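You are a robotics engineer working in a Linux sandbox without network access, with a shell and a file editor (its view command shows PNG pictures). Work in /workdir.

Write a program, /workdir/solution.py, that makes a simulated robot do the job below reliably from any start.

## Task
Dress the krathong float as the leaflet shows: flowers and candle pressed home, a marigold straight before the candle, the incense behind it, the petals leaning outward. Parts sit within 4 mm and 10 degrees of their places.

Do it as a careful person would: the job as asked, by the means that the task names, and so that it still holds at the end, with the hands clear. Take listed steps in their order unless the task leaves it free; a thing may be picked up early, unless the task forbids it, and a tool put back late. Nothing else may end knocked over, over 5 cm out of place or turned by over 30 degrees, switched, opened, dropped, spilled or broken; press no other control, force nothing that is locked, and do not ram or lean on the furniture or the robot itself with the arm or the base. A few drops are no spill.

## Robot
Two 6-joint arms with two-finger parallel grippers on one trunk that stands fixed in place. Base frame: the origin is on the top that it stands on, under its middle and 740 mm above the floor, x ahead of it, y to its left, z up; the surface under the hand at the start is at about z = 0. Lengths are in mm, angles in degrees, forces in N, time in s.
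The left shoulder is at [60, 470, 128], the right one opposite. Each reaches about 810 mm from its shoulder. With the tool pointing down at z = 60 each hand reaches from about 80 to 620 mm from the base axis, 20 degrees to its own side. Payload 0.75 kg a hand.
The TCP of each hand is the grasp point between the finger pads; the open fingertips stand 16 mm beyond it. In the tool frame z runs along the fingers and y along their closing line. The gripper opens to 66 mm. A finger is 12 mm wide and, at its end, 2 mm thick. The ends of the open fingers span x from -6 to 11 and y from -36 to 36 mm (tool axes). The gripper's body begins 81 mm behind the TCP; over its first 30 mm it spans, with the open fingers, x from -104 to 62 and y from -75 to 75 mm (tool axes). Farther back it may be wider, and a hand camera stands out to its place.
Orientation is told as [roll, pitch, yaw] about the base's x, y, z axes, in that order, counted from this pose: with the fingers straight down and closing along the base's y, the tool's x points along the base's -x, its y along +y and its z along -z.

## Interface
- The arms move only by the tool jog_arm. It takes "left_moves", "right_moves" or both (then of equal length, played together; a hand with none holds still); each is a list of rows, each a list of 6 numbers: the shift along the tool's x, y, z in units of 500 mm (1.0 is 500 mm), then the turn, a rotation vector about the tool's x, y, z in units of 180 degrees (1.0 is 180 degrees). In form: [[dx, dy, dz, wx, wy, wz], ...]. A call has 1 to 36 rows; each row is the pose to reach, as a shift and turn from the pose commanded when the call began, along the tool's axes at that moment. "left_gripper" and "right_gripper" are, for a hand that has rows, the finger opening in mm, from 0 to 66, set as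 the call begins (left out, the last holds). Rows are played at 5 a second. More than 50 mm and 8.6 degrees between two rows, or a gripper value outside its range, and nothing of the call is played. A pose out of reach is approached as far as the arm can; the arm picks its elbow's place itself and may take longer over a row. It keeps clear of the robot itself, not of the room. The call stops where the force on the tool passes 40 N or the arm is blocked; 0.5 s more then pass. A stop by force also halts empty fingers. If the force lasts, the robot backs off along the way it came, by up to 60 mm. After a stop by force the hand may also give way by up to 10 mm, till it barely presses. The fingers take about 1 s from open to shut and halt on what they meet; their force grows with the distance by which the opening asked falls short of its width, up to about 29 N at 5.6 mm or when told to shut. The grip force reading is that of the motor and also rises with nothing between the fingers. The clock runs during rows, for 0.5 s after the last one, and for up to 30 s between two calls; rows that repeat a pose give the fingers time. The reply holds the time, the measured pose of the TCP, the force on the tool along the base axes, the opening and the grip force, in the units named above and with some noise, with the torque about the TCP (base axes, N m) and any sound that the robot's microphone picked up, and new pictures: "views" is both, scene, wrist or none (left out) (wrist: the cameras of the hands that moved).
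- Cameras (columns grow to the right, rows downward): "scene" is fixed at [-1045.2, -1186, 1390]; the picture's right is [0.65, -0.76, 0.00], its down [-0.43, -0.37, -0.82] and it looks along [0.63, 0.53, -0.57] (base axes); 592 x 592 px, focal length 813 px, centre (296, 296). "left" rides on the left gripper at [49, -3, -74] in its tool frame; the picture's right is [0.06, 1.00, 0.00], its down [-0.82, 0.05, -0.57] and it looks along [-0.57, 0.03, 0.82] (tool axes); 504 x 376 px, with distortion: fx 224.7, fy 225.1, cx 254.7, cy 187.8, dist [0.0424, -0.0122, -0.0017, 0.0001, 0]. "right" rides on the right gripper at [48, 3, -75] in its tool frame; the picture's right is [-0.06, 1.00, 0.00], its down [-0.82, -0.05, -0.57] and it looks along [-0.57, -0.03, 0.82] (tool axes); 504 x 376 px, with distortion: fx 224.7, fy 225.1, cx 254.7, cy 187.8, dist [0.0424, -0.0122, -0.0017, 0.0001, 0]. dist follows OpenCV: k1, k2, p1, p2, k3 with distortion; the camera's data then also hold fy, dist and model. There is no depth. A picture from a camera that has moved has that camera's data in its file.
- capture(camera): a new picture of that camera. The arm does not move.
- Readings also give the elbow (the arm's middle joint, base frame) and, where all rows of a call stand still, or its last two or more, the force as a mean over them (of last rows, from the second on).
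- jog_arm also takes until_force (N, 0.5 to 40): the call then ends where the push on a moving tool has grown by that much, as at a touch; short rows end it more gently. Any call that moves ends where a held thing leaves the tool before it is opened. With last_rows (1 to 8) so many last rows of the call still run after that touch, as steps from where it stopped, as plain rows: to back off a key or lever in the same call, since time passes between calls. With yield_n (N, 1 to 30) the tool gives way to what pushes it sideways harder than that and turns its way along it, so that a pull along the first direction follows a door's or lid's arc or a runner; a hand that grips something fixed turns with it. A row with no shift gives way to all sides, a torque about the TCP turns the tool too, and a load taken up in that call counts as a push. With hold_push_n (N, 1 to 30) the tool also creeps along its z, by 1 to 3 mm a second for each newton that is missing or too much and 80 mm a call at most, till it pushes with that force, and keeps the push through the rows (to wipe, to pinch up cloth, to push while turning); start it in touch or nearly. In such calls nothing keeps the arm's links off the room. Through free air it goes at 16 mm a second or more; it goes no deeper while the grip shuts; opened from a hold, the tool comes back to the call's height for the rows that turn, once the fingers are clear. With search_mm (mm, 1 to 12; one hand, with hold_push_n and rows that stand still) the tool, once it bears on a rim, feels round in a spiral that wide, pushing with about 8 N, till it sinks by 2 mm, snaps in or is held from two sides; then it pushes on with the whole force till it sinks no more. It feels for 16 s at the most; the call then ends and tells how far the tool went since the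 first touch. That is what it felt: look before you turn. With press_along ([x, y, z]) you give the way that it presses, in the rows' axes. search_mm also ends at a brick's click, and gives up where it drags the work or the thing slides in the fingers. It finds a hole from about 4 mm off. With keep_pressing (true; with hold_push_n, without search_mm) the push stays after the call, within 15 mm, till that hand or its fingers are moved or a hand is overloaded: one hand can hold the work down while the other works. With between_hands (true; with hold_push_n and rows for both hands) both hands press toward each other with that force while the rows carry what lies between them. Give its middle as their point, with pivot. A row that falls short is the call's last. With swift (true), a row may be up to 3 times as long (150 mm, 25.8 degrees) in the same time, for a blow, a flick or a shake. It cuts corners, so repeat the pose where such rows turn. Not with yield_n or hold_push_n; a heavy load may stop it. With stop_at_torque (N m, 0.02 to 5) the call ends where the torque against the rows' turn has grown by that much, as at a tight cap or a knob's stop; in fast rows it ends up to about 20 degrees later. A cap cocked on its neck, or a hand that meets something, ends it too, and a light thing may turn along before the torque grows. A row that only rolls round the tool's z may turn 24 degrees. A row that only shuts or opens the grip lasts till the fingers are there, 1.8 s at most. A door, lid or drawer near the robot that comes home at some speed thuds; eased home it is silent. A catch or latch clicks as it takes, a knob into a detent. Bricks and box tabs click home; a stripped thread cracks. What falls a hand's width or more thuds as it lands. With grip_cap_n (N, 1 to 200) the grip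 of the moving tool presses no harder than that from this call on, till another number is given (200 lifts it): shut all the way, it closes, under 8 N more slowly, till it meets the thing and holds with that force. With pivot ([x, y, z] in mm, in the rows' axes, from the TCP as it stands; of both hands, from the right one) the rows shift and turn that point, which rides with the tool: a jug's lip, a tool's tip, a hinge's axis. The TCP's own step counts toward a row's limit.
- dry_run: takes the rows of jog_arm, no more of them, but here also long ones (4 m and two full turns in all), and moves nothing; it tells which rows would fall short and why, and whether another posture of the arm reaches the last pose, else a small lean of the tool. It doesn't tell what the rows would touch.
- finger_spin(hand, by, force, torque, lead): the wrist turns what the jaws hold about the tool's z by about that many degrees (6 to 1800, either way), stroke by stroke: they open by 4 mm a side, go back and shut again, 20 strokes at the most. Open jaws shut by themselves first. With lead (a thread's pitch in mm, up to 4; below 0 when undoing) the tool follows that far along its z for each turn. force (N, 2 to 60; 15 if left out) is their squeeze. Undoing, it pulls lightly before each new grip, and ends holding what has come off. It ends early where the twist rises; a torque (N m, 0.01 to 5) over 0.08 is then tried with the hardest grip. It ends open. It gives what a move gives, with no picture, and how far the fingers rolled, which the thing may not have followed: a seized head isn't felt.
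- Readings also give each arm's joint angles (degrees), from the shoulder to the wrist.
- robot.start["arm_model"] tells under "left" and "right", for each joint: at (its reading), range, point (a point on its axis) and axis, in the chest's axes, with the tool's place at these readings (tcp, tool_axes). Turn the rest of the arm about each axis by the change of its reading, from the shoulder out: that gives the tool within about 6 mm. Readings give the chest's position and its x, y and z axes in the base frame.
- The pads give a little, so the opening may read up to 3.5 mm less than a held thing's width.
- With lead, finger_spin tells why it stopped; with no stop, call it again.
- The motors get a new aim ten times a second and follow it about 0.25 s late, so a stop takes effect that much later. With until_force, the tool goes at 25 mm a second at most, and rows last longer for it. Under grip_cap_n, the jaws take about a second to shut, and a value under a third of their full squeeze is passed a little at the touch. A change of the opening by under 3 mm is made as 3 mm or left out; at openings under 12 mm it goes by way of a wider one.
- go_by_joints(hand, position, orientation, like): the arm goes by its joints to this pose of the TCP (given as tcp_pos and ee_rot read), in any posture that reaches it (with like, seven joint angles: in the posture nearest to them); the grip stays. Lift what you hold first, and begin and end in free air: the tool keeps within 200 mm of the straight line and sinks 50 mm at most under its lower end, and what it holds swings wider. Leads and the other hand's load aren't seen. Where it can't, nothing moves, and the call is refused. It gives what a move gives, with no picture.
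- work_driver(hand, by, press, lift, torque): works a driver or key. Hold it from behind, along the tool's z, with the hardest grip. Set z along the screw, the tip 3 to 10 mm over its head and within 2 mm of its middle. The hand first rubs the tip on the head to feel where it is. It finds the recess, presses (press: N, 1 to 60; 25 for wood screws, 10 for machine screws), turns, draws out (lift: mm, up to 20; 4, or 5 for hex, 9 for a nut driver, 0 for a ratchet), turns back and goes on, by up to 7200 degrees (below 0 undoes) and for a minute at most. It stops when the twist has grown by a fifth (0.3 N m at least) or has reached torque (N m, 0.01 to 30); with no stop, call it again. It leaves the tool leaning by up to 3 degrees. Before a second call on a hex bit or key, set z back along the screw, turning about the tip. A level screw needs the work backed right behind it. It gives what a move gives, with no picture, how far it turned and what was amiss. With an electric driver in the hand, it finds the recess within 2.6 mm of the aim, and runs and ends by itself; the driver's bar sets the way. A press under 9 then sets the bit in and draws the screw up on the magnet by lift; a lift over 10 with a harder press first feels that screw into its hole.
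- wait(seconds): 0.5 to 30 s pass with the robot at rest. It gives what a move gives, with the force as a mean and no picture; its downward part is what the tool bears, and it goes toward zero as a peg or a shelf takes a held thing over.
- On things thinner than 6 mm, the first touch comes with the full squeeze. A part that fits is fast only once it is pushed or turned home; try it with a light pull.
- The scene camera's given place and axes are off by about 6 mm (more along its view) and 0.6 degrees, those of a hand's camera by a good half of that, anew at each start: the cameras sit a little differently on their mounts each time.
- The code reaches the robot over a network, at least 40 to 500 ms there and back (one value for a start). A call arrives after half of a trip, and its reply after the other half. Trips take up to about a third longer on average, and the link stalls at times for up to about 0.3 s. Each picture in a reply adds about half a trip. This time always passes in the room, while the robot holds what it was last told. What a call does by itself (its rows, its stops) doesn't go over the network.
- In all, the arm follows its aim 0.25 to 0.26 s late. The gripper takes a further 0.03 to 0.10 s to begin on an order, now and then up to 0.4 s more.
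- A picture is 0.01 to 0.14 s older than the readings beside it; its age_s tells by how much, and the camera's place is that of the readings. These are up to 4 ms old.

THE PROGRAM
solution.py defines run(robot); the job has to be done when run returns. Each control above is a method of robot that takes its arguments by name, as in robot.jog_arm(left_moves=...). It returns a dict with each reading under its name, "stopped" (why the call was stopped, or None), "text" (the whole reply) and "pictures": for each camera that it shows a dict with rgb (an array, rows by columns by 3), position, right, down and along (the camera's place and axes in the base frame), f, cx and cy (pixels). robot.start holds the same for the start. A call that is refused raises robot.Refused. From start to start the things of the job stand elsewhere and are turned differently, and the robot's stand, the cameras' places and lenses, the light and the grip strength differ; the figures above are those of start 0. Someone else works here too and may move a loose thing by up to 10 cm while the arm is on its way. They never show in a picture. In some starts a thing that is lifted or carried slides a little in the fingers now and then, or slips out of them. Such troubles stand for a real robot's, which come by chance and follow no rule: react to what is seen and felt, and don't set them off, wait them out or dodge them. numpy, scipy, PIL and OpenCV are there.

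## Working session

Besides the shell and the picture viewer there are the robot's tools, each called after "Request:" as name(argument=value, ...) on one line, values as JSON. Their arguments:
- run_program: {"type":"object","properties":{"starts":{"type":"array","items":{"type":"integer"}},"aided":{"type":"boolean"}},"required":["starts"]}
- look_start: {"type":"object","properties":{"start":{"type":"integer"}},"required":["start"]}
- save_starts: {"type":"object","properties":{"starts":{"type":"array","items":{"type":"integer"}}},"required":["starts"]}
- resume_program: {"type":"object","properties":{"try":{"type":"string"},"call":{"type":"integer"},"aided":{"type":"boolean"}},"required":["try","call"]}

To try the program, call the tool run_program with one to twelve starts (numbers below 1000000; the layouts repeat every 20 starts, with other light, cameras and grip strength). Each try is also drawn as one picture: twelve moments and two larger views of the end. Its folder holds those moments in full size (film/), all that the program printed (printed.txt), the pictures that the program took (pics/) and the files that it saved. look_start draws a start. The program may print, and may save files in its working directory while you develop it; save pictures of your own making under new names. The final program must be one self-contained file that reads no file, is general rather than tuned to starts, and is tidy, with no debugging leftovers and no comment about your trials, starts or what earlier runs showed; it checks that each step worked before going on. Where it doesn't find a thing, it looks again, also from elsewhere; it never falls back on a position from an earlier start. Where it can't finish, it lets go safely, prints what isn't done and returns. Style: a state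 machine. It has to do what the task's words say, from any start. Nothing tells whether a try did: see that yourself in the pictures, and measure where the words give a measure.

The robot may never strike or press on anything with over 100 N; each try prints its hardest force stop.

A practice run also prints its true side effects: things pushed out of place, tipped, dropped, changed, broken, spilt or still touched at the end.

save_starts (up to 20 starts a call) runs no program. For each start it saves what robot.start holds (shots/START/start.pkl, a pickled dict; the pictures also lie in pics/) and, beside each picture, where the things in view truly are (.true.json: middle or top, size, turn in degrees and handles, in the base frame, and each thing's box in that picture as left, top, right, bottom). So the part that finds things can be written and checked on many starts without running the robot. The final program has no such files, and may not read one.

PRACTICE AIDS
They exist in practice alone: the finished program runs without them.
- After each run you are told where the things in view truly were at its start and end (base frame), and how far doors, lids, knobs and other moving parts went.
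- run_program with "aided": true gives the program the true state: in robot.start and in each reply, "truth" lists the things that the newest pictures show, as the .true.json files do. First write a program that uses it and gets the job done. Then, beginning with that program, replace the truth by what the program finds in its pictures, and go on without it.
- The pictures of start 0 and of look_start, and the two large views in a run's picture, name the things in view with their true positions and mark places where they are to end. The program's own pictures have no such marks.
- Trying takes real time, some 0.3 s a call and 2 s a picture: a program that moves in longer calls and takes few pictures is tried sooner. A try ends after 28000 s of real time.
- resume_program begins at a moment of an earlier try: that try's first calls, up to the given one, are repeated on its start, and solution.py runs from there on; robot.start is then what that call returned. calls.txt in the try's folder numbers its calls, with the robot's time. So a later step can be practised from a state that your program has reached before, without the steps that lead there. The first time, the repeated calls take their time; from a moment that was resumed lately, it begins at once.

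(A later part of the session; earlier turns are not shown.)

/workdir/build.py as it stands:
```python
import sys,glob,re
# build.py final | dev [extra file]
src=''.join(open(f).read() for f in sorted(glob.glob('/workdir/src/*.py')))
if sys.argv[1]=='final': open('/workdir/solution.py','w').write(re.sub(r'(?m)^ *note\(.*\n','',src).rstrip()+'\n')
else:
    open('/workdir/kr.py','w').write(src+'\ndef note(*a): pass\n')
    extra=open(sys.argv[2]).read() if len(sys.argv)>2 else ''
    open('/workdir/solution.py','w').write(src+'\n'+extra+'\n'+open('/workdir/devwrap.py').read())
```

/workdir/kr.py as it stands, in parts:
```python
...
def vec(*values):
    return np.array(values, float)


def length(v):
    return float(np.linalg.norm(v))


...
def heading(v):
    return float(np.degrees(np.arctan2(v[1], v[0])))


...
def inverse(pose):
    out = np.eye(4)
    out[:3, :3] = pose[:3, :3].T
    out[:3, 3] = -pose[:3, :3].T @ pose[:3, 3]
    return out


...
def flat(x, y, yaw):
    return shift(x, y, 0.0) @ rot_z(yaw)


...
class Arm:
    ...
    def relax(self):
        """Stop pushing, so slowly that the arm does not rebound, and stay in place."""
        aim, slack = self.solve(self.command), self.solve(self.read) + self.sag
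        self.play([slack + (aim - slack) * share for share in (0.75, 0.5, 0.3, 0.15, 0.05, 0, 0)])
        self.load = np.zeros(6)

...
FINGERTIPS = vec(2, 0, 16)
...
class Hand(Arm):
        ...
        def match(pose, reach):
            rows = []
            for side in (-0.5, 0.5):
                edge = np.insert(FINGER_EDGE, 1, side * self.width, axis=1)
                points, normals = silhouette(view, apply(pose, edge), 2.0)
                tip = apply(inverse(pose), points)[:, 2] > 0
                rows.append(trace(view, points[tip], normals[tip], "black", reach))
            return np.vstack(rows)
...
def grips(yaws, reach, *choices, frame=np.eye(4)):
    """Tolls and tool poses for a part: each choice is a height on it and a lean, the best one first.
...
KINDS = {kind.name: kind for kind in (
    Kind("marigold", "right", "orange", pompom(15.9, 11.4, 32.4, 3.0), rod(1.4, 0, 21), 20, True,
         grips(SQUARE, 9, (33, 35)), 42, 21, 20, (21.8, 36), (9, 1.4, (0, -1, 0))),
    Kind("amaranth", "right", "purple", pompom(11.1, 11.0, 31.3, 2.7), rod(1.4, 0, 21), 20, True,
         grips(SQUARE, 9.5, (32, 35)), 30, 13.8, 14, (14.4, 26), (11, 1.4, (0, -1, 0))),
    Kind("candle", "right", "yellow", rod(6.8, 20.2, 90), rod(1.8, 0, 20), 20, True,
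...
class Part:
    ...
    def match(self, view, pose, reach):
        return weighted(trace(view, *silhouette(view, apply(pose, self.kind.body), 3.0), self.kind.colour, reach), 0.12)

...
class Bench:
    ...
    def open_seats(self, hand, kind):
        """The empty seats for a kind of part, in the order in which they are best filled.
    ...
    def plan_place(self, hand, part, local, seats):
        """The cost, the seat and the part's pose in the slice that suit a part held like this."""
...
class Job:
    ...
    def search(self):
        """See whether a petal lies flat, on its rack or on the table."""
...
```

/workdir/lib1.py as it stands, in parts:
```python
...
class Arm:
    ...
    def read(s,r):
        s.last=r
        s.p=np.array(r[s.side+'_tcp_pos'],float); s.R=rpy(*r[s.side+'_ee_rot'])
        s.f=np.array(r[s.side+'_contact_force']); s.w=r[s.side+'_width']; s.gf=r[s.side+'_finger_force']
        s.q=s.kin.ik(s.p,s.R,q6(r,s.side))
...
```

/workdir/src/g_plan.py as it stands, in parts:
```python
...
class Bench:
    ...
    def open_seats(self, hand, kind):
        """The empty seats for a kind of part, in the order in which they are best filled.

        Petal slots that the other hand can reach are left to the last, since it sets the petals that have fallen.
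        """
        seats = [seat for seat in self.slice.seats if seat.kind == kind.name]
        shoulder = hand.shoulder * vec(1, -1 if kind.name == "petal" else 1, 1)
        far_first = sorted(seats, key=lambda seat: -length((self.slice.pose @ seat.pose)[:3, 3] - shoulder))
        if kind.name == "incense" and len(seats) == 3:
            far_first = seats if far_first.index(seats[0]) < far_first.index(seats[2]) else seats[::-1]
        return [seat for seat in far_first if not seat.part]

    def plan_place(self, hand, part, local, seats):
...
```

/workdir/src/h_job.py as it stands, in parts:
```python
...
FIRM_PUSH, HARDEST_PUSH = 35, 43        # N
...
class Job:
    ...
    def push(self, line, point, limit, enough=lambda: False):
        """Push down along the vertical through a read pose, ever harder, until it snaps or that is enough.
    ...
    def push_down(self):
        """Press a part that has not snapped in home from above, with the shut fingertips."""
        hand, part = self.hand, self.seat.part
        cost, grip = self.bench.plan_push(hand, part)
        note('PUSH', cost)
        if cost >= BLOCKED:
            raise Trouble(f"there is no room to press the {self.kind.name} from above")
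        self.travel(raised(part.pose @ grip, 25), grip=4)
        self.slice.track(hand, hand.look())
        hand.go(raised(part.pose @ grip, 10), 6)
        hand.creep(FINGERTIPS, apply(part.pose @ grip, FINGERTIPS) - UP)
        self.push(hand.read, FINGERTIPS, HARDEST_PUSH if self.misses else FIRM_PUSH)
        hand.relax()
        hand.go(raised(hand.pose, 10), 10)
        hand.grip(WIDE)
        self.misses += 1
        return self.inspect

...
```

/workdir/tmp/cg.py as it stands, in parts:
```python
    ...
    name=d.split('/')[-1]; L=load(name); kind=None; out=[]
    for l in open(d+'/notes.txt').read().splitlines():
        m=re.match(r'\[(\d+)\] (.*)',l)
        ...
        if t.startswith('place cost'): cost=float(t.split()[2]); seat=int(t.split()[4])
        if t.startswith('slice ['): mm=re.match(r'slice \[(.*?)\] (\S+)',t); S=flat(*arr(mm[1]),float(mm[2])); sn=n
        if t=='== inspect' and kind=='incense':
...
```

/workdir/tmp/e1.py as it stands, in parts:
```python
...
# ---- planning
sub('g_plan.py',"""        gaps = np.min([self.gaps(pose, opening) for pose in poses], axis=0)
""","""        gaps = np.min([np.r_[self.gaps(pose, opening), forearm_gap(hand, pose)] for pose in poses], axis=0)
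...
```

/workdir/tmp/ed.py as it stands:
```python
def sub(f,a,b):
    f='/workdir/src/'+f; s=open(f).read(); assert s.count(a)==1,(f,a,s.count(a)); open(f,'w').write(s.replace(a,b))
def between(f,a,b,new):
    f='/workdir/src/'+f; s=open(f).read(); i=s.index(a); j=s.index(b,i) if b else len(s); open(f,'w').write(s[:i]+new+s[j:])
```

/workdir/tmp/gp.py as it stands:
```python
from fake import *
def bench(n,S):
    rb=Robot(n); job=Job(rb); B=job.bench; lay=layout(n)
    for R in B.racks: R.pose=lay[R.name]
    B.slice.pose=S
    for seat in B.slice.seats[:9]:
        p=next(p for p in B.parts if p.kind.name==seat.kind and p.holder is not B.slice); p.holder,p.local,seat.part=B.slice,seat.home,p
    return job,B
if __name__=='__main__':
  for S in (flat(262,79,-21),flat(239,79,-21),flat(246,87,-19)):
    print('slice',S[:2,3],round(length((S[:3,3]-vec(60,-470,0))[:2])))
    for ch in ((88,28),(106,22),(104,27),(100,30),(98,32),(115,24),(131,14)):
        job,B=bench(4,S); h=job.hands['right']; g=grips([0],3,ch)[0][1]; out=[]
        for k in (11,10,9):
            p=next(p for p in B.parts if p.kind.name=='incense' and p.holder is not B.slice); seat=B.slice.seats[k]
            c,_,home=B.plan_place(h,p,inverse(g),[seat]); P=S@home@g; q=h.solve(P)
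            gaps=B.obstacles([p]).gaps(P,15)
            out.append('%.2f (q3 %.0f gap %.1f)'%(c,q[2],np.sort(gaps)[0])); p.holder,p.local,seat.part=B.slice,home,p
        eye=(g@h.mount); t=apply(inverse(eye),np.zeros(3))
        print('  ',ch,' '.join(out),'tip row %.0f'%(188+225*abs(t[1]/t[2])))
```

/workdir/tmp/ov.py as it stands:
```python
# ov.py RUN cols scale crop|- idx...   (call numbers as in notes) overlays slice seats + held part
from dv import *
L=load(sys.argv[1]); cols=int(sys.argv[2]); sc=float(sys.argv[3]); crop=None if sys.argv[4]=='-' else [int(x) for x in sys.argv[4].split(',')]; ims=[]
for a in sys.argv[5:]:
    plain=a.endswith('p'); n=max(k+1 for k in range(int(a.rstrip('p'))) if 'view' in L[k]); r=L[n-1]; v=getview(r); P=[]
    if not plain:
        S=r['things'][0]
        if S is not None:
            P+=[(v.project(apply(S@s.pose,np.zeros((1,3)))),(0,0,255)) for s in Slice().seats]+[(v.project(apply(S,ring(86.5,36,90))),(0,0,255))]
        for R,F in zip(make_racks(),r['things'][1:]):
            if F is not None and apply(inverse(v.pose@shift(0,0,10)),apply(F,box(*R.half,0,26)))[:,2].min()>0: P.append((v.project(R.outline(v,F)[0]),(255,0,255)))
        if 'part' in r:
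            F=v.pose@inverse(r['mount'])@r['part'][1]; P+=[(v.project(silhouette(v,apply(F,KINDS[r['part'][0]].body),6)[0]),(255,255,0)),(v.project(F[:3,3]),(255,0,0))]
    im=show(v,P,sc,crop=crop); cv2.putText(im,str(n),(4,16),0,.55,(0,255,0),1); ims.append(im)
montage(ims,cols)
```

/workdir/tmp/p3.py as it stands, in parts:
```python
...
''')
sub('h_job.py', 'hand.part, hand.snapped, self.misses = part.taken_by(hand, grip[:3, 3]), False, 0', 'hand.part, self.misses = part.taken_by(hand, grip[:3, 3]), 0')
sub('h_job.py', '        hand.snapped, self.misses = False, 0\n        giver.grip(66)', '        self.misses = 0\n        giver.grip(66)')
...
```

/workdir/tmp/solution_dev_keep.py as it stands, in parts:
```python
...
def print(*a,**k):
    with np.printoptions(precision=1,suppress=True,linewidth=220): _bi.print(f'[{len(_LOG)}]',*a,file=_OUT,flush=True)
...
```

```bash
cd /workdir/tmp && cat > gp2.py <<'EOF'
from gp import *
def costs(job,B,gs):
    h=job.hands['right']; sticks=[p for p in B.parts if p.kind.name=='incense']; C={}
    for k in (9,10,11):
        others=[j for j in (9,10,11) if j!=k]
        for sub in ((),(others[0],),(others[1],),tuple(others)):
            for p in sticks: p.holder,p.local=p.rack,p.place
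            for p,j in zip(sticks[1:],sub): p.holder,p.local=B.slice,B.slice.seats[j].home
            C[k,frozenset(sub)]=[B.plan_place(h,sticks[0],inverse(g),[B.slice.seats[k]])[0] for g in gs]
    return C
import glob
CH=((88,28),(98,31))
gs=[grips([0],3,ch)[0][1] for ch in CH]
seen=set()
for d in sorted(glob.glob('/workdir/runs/07[45]*'))+['/workdir/runs/076_start164']:
    n=int(d.split('start')[1])%20
    lines=open(d+'/notes.txt').read().splitlines(); i=next(i for i,l in enumerate(lines) if 'incense pick cost' in l)
    l=next(l for l in lines[i::-1] if re.match(r'\[\d+\] slice \[',l)); mm=re.search(r'slice \[(.*?)\] (\S+)',l); S=flat(*np.array(mm[1].split(),float),float(mm[2]))
    job,B=bench(n,S); t=time.time(); C=costs(job,B,gs); t=time.time()-t
    cur=[B.slice.seats.index(s) for s in B.open_seats(job.hands['right'],KINDS['incense'])]
    def seq(o,g): return [C[k,frozenset(o[:i])][g] for i,k in enumerate(o)]
    best=[min(itertools.permutations((9,10,11)),key=lambda o:sum(seq(o,g))) for g in (0,1)]
    f=lambda x:' '.join('%.2f'%v for v in x)
    print(n,'reach %.0f'%length((S[:3,3]-vec(60,-470,0))[:2]),'yaw %4.0f'%heading(S[:,0]),cur,f(seq(cur,0)),'| high',f(seq(cur,1)),'| best',best[0],f(seq(best[0],0)),'| high',best[1],f(seq(best[1],1)),'%.0fs'%t)
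EOF
python gp2.py
```

```text
1 reach 516 yaw  150 [9, 10, 11] 0.01 0.02 0.04 | high 0.01 0.02 0.06 | best (9, 10, 11) 0.01 0.02 0.04 | high (9, 10, 11) 0.01 0.02 0.06 2s
2 reach 523 yaw   82 [9, 10, 11] 0.01 0.01 0.02 | high 0.01 0.03 0.02 | best (9, 10, 11) 0.01 0.01 0.02 | high (9, 10, 11) 0.01 0.03 0.02 2s
3 reach 507 yaw  131 [9, 10, 11] 0.00 0.01 0.02 | high 0.01 0.02 0.02 | best (9, 10, 11) 0.00 0.01 0.02 | high (9, 10, 11) 0.01 0.02 0.02 2s
5 reach 580 yaw  168 [11, 10, 9] 0.00 0.02 0.54 | high 0.00 0.02 0.55 | best (11, 10, 9) 0.00 0.02 0.54 | high (11, 10, 9) 0.00 0.02 0.55 1s
6 reach 515 yaw  109 [9, 10, 11] 0.01 0.01 0.02 | high 0.01 0.03 0.02 | best (9, 10, 11) 0.01 0.01 0.02 | high (9, 10, 11) 0.01 0.03 0.02 2s
7 reach 518 yaw  174 [11, 10, 9] 0.01 0.01 0.02 | high 0.01 0.02 0.03 | best (11, 10, 9) 0.01 0.01 0.02 | high (11, 10, 9) 0.01 0.02 0.03 2s
8 reach 567 yaw  168 [11, 10, 9] 0.00 0.01 0.43 | high 0.00 0.02 0.47 | best (11, 10, 9) 0.00 0.01 0.43 | high (11, 10, 9) 0.00 0.02 0.47 1s
9 reach 515 yaw   22 [9, 10, 11] 0.06 0.02 0.01 | high 0.01 0.12 0.02 | best (9, 10, 11) 0.06 0.02 0.01 | high (9, 10, 11) 0.01 0.12 0.02 2s
3 reach 513 yaw  133 [9, 10, 11] 0.00 0.01 0.02 | high 0.01 0.02 0.02 | best (9, 10, 11) 0.00 0.01 0.02 | high (9, 10, 11) 0.01 0.02 0.02 2s
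3 reach 512 yaw  131 [9, 10, 11] 0.00 0.01 0.02 | high 0.01 0.02 0.02 | best (9, 10, 11) 0.00 0.01 0.02 | high (9, 10, 11) 0.01 0.02 0.02 2s
4 reach 577 yaw  -21 [11, 10, 9] 0.06 1.57 0.18 | high 0.01 0.85 0.17 | best (10, 9, 11) 0.50 0.18 0.27 | high (10, 9, 11) 0.01 0.17 0.26 1s
0 reach 518 yaw  -21 [9, 10, 11] 0.01 0.36 0.02 | high 0.01 0.41 0.02 | best (10, 9, 11) 0.03 0.02 0.02 | high (10, 9, 11) 0.01 0.02 0.02 1s
10 reach 481 yaw   91 [9, 10, 11] 0.01 0.03 0.02 | high 0.01 0.06 0.02 | best (9, 10, 11) 0.01 0.03 0.02 | high (9, 10, 11) 0.01 0.06 0.02 2s
11 reach 516 yaw  -78 [11, 10, 9] 0.02 0.01 0.01 | high 0.01 0.02 0.02 | best (11, 10, 9) 0.02 0.01 0.01 | high (11, 10, 9) 0.01 0.02 0.02 1s
12 reach 542 yaw  126 [9, 10, 11] 0.00 0.01 0.02 | high 0.01 0.02 0.02 | best (9, 10, 11) 0.00 0.01 0.02 | high (9, 10, 11) 0.01 0.02 0.02 1s
13 reach 511 yaw  -28 [11, 10, 9] 0.01 0.28 0.02 | high 0.01 0.33 0.02 | best (10, 9, 11) 0.02 0.02 0.02 | high (10, 9, 11) 0.01 0.02 0.02 1s
14 reach 587 yaw  105 [9, 10, 11] 0.00 0.01 0.02 | high 0.00 0.01 0.02 | best (9, 10, 11) 0.00 0.01 0.02 | high (9, 10, 11) 0.00 0.01 0.02 1s
15 reach 573 yaw  109 [9, 10, 11] 0.00 0.01 0.02 | high 0.00 0.02 0.02 | best (9, 10, 11) 0.00 0.01 0.02 | high (9, 10, 11) 0.00 0.02 0.02 1s
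16 reach 500 yaw   -6 [9, 10, 11] 0.01 0.04 0.02 | high 0.01 0.08 0.02 | best (10, 9, 11) 0.01 0.02 0.02 | high (10, 9, 11) 0.01 0.02 0.02 2s
17 reach 513 yaw -116 [11, 10, 9] 0.01 0.01 0.02 | high 0.01 0.02 0.02 | best (11, 10, 9) 0.01 0.01 0.02 | high (11, 10, 9) 0.01 0.02 0.02 2s
18 reach 563 yaw  -64 [11, 10, 9] 0.33 0.11 0.01 | high 0.03 0.11 0.01 | best (11, 10, 9) 0.33 0.11 0.01 | high (11, 10, 9) 0.03 0.11 0.01 1s
1 reach 517 yaw  147 [9, 10, 11] 0.01 0.02 0.04 | high 0.01 0.02 0.04 | best (9, 10, 11) 0.01 0.02 0.04 | high (9, 10, 11) 0.01 0.02 0.04 2s
19 reach 550 yaw -110 [11, 10, 9] 0.01 0.01 0.01 | high 0.00 0.01 0.02 | best (11, 10, 9) 0.01 0.01 0.01 | high (11, 10, 9) 0.00 0.01 0.02 1s
0 reach 505 yaw  -33 [11, 10, 9] 0.01 0.11 0.02 | high 0.01 0.17 0.02 | best (10, 9, 11) 0.01 0.02 0.02 | high (10, 9, 11) 0.01 0.02 0.02 1s
4 reach 586 yaw  -19 [11, 10, 9] 0.12 1.77 0.29 | high 0.01 1.00 0.25 | best (10, 9, 11) 0.50 0.29 0.33 | high (10, 9, 11) 0.01 0.25 0.29 1s
```

```bash
cd /workdir/tmp && grep -E "in hand|BLOCKED" ../runs/076_start164/notes.txt | awk -F'[][]' '$2>=148' | cut -c1-90 | tr '\n' ';' | sed 's/in hand//g; s/slide 0.0//g'; python ov.py 076_start164 8 1.2 190,60,320,376 152 166 177 189 201 211 224 236 241 246 252 254 258 263 265 268
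```

```text
[158] BLOCKED;[168] BLOCKED;[179] BLOCKED;[191] BLOCKED;[203] BLOCKED;[213] BLOCKED;[227] BLOCKED;[238] BLOCKED;[248] BLOCKED;[260] BLOCKED;[263]  [-0.  -0.3 -0.  -0.6  0.  -0. ]  29 30 False;[272] BLOCKED;(758, 1248, 3)
```

View /workdir/tmp/a.jpg

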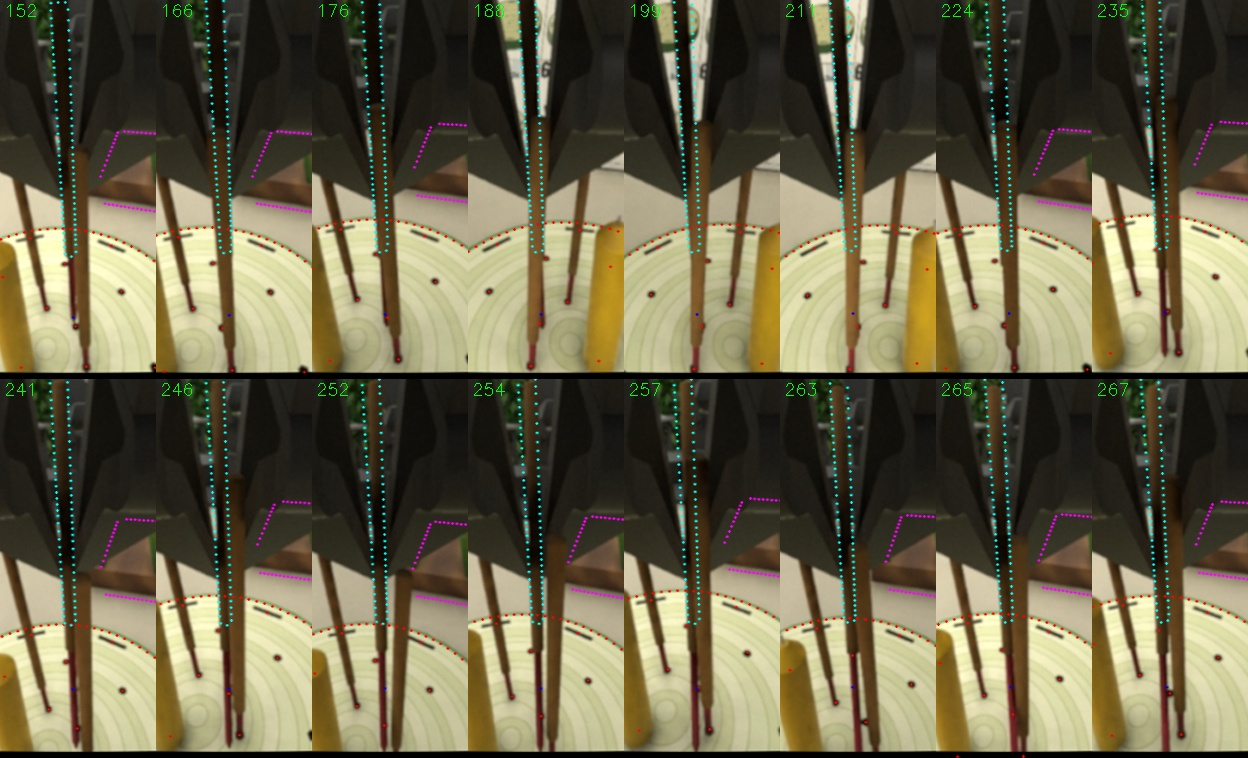

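```bash
cd /workdir/tmp && cat > p4.py <<'EOF'
from ed import *
sub('g_plan.py', '''        Petal slots that the other hand can reach are left to the last, since it sets the petals that have fallen.
''', '''        Petal slots that the other hand can reach are left to the last, since it sets the petals that have fallen.
        The middle incense stick never comes last, since there is no room for the fingers between the other two.
''')
sub('g_plan.py', '''        if kind.name == "incense" and len(seats) == 3:
            far_first = seats if far_first.index(seats[0]) < far_first.index(seats[2]) else seats[::-1]
        return [seat for seat in far_first if not seat.part]
''', '''        if kind.name == "incense":
            order = [seat for seat in far_first if seat is not seats[1]]
            order.insert(min(far_first.index(seats[1]), 1), seats[1])
            return [seat for seat in order if not seat.part][:1]
        return [seat for seat in far_first if not seat.part]
''')
sub('h_job.py', '''        self.push(hand.read, FINGERTIPS, HARDEST_PUSH if self.misses else FIRM_PUSH)
        hand.relax()
''', '''        self.push(hand.read, FINGERTIPS, HARDEST_PUSH if self.misses else FIRM_PUSH)
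        with contextlib.suppress(Trouble):      # a top that was wedged between the fingertips counts as dropped
            hand.relax()
''')
EOF
python p4.py; cd .. ; python build.py dev; cd tmp; nproc; (for g in "0 1 2 3 4" "5 6 7 8 9" "10 11 12 13 14" "15 16 17 18 19" "24 44 64 84 104" "124 144 164 184 204" "25 45 65 28 48" "34 54 35 55 38"; do python fake.py $g > "f_${g%% *}.txt" 2>&1 & done; wait); cat f_0.txt f_5.txt f_10.txt f_15.txt f_24.txt f_124.txt f_25.txt f_34.txt | sed 's/\[(array.*)\] pick/pick/; s/\[\] pick/pick/' | cut -c1-150
```

```text
2
0 [('sl', 0.0), ('sl', 0.3)] pick [0.6, 2.0, 0.0, 0.0, 0.1] place [0.3, 1.9, 0.0, 0.0, 0.0] 46s sim795 pics134 []
1 [('sl', 0.0), ('sl', 0.2)] pick [0.6, 1.8, 0.0, 0.0, 0.1] place [0.3, 1.7, 0.0, 0.0, 0.0] 48s sim810 pics134 []
2 [('sl', 0.0), ('sl', 0.3)] pick [0.7, 1.8, 0.0, 0.0, 0.4] place [0.3, 2.0, 0.0, 0.0, 0.0] 57s sim814 pics134 []
3 [('sl', 0.4)] pick [0.6, 1.9, 0.0, 0.0, 0.6] place [0.3, 2.0, 0.0, 0.0, 0.6] 58s sim800 pics132 []
4 [('sl', 0.4)] pick [0.6, 2.3, 0.0, 0.9, 2.3] place [0.3, 2.0, 0.0, 0.9, 0.0] 28s sim769 pics132 []
5 [('sl', 0.5)] pick [0.6, 2.2, 0.0, 0.7, 0.9] place [0.3, 1.8, 0.0, 0.6, 0.2] 39s sim769 pics132 []
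6 [('sl', 0.0), ('sl', 0.5)] pick [0.6, 1.8, 0.0, 0.0, 0.1] place [0.3, 1.7, 0.0, 0.0, 0.0] 47s sim809 pics134 []
7 [('sl', 0.2), ('sl', 0.4)] pick [0.6, 1.8, 0.0, 0.0, 0.1] place [0.3, 1.9, 0.0, 0.1, 0.0] 50s sim803 pics134 []
8 [('sl', 0.8)] pick [0.6, 2.4, 0.0, 0.3, 0.3] place [0.3, 2.3, 0.0, 0.3, 0.2] 51s sim790 pics132 []
9 [('sl', 0.3)] pick [0.6, 2.3, 0.0, 0.1, 0.1] place [0.3, 2.0, 0.0, 0.1, 0.0] 46s sim793 pics132 []
10 [('sl', 0.5)] pick [0.6, 1.9, 0.0, 0.0, 0.7] place [0.3, 1.8, 0.0, 0.0, 0.0] 45s sim812 pics132 []
11 [('sl', 0.0), ('sl', 0.4)] pick [0.6, 1.8, 0.0, 0.0, 0.1] place [0.3, 1.9, 0.0, 0.0, 0.0] 48s sim803 pics134 []
12 [('sl', 0.4), ('sl', 0.3)] pick [0.6, 1.8, 0.0, 0.3, 0.1] place [0.3, 1.9, 0.0, 0.3, 0.0] 49s sim793 pics134 []
13 [('sl', 0.0), ('sl', 0.3)] pick [0.6, 2.0, 0.0, 0.1, 0.1] place [0.3, 1.8, 0.0, 0.0, 0.0] 61s sim807 pics134 []
14 [('sl', 0.5), ('pe', 0.0)] pick [0.6, 3.0, 0.0, 0.0, 12.8] place [0.3, 2.1, 0.0, 0.0, 0.0] 35s sim800 pics135 []
15 [('sl', 0.2), ('pe', 0.2)] pick [0.6, 3.1, 0.0, 0.0, 12.2] place [0.3, 2.1, 0.0, 0.0, 0.2] 39s sim776 pics135 []
16 [('sl', 0.5)] pick [0.6, 2.0, 0.0, 0.0, 0.0] place [0.3, 2.1, 0.0, 0.0, 0.0] 48s sim776 pics132 []
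17 [('sl', 0.0), ('sl', 0.3)] pick [0.6, 2.1, 0.0, 0.0, 0.6] place [0.3, 1.7, 0.0, 0.0, 0.0] 54s sim815 pics134 []
18 [('sl', 0.2), ('sl', 0.4), ('pe', 0.2)] pick [0.6, 2.3, 0.0, 0.2, 12.5] place [0.3, 2.3, 0.0, 0.2, 0.0] 62s sim837 pics137 []
19 [('sl', 0.2), ('sl', 0.3)] pick [0.6, 2.1, 0.0, 0.0, 0.0] place [0.3, 1.8, 0.0, 0.0, 0.0] 35s sim809 pics134 []
24 [('sl', 0.5), ('pe', 0.5)] pick [0.6, 4.6, 0.0, 0.1, 12.2] place [0.3, 4.5, 0.0, 0.1, 0.0] 38s sim792 pics135 []
44 [('sl', 0.4)] pick [0.6, 3.4, 0.0, 0.7, 1.8] place [0.3, 2.6, 0.0, 0.7, 0.0] 40s sim763 pics132 []
64 [('sl', 0.2)] pick [0.6, 2.0, 0.0, 0.9, 1.0] place [0.3, 2.0, 0.0, 0.8, 0.1] 41s sim769 pics132 []
84 [('sl', 0.3), ('pe', 0.5)] pick [0.6, 2.0, 0.0, 0.3, 12.2] place [0.3, 1.9, 0.0, 0.3, 0.0] 43s sim776 pics135 []
104 [('sl', 0.5)] pick [0.6, 3.0, 0.0, 1.0, 2.0] place [0.3, 2.0, 0.0, 0.9, 0.0] 45s sim754 pics132 []
124 [('sl', 0.5), ('pe', 0.5)] pick [0.6, 2.1, 0.0, 0.7, 12.2] place [0.3, 2.0, 0.0, 0.6, 0.0] 38s sim796 pics135 []
144 [('sl', 0.3)] pick [0.6, 2.8, 0.0, 0.7, 1.4] place [0.3, 1.8, 0.0, 0.6, 0.0] 40s sim764 pics132 []
164 [('sl', 0.3)] pick [0.6, 3.1, 0.0, 0.7, 1.6] place [0.3, 1.9, 0.0, 0.7, 0.1] 40s sim755 pics132 []
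184 [('sl', 0.3)] pick [0.6, 2.4, 0.0, 1.1, 0.9] place [0.3, 2.1, 0.0, 1.0, 0.0] 46s sim773 pics132 []
204 [('sl', 0.5)] pick [0.6, 2.7, 0.0, 0.5, 1.5] place [0.3, 1.9, 0.0, 0.5, 0.0] 48s sim755 pics132 []
25 [('sl', 0.6)] pick [0.7, 3.4, 0.0, 0.0, 2.7] place [0.4, 2.6, 0.0, 0.0, 0.0] 37s sim771 pics132 []
45 [('sl', 0.4)] pick [0.6, 2.7, 0.0, 0.7, 0.6] place [0.3, 1.8, 0.0, 0.7, 0.2] 43s sim770 pics132 []
65 [('sl', 0.9)] pick [0.6, 2.6, 0.0, 0.4, 1.1] place [0.3, 1.9, 0.0, 0.4, 0.5] 44s sim772 pics132 []
28 [('sl', 0.7)] pick [0.6, 3.0, 0.0, 0.2, 0.6] place [0.4, 2.4, 0.0, 0.2, 0.2] 48s sim764 pics132 []
48 [('sl', 0.9), ('sl', 0.3)] pick [0.6, 1.8, 0.0, 0.7, 0.1] place [0.3, 1.9, 0.0, 0.7, 0.0] 53s sim809 pics134 []
34 [('sl', 0.4), ('pe', 0.0)] pick [0.6, 2.8, 0.0, 0.0, 12.8] place [0.3, 2.4, 0.0, 0.0, 0.0] 43s sim790 pics135 []
54 [('sl', 0.3), ('pe', 0.0)] pick [0.6, 2.2, 0.0, 0.2, 12.6] place [0.4, 2.0, 0.0, 0.2, 0.0] 46s sim796 pics135 []
35 [('sl', 0.2), ('pe', 0.1)] pick [0.6, 2.6, 0.0, 0.0, 12.2] place [0.3, 2.3, 0.0, 0.0, 0.0] 45s sim782 pics135 []
55 [('sl', 0.2), ('pe', 0.1)] pick [0.7, 3.0, 0.0, 0.5, 12.2] place [0.4, 2.6, 0.0, 0.4, 0.0] 53s sim793 pics135 []
38 [('sl', 0.2), ('sl', 0.5), ('pe', 0.2)] pick [0.6, 2.1, 0.0, 0.0, 12.2] place [0.3, 2.2, 0.0, 0.0, 0.0] 47s sim814 pics137 []
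```

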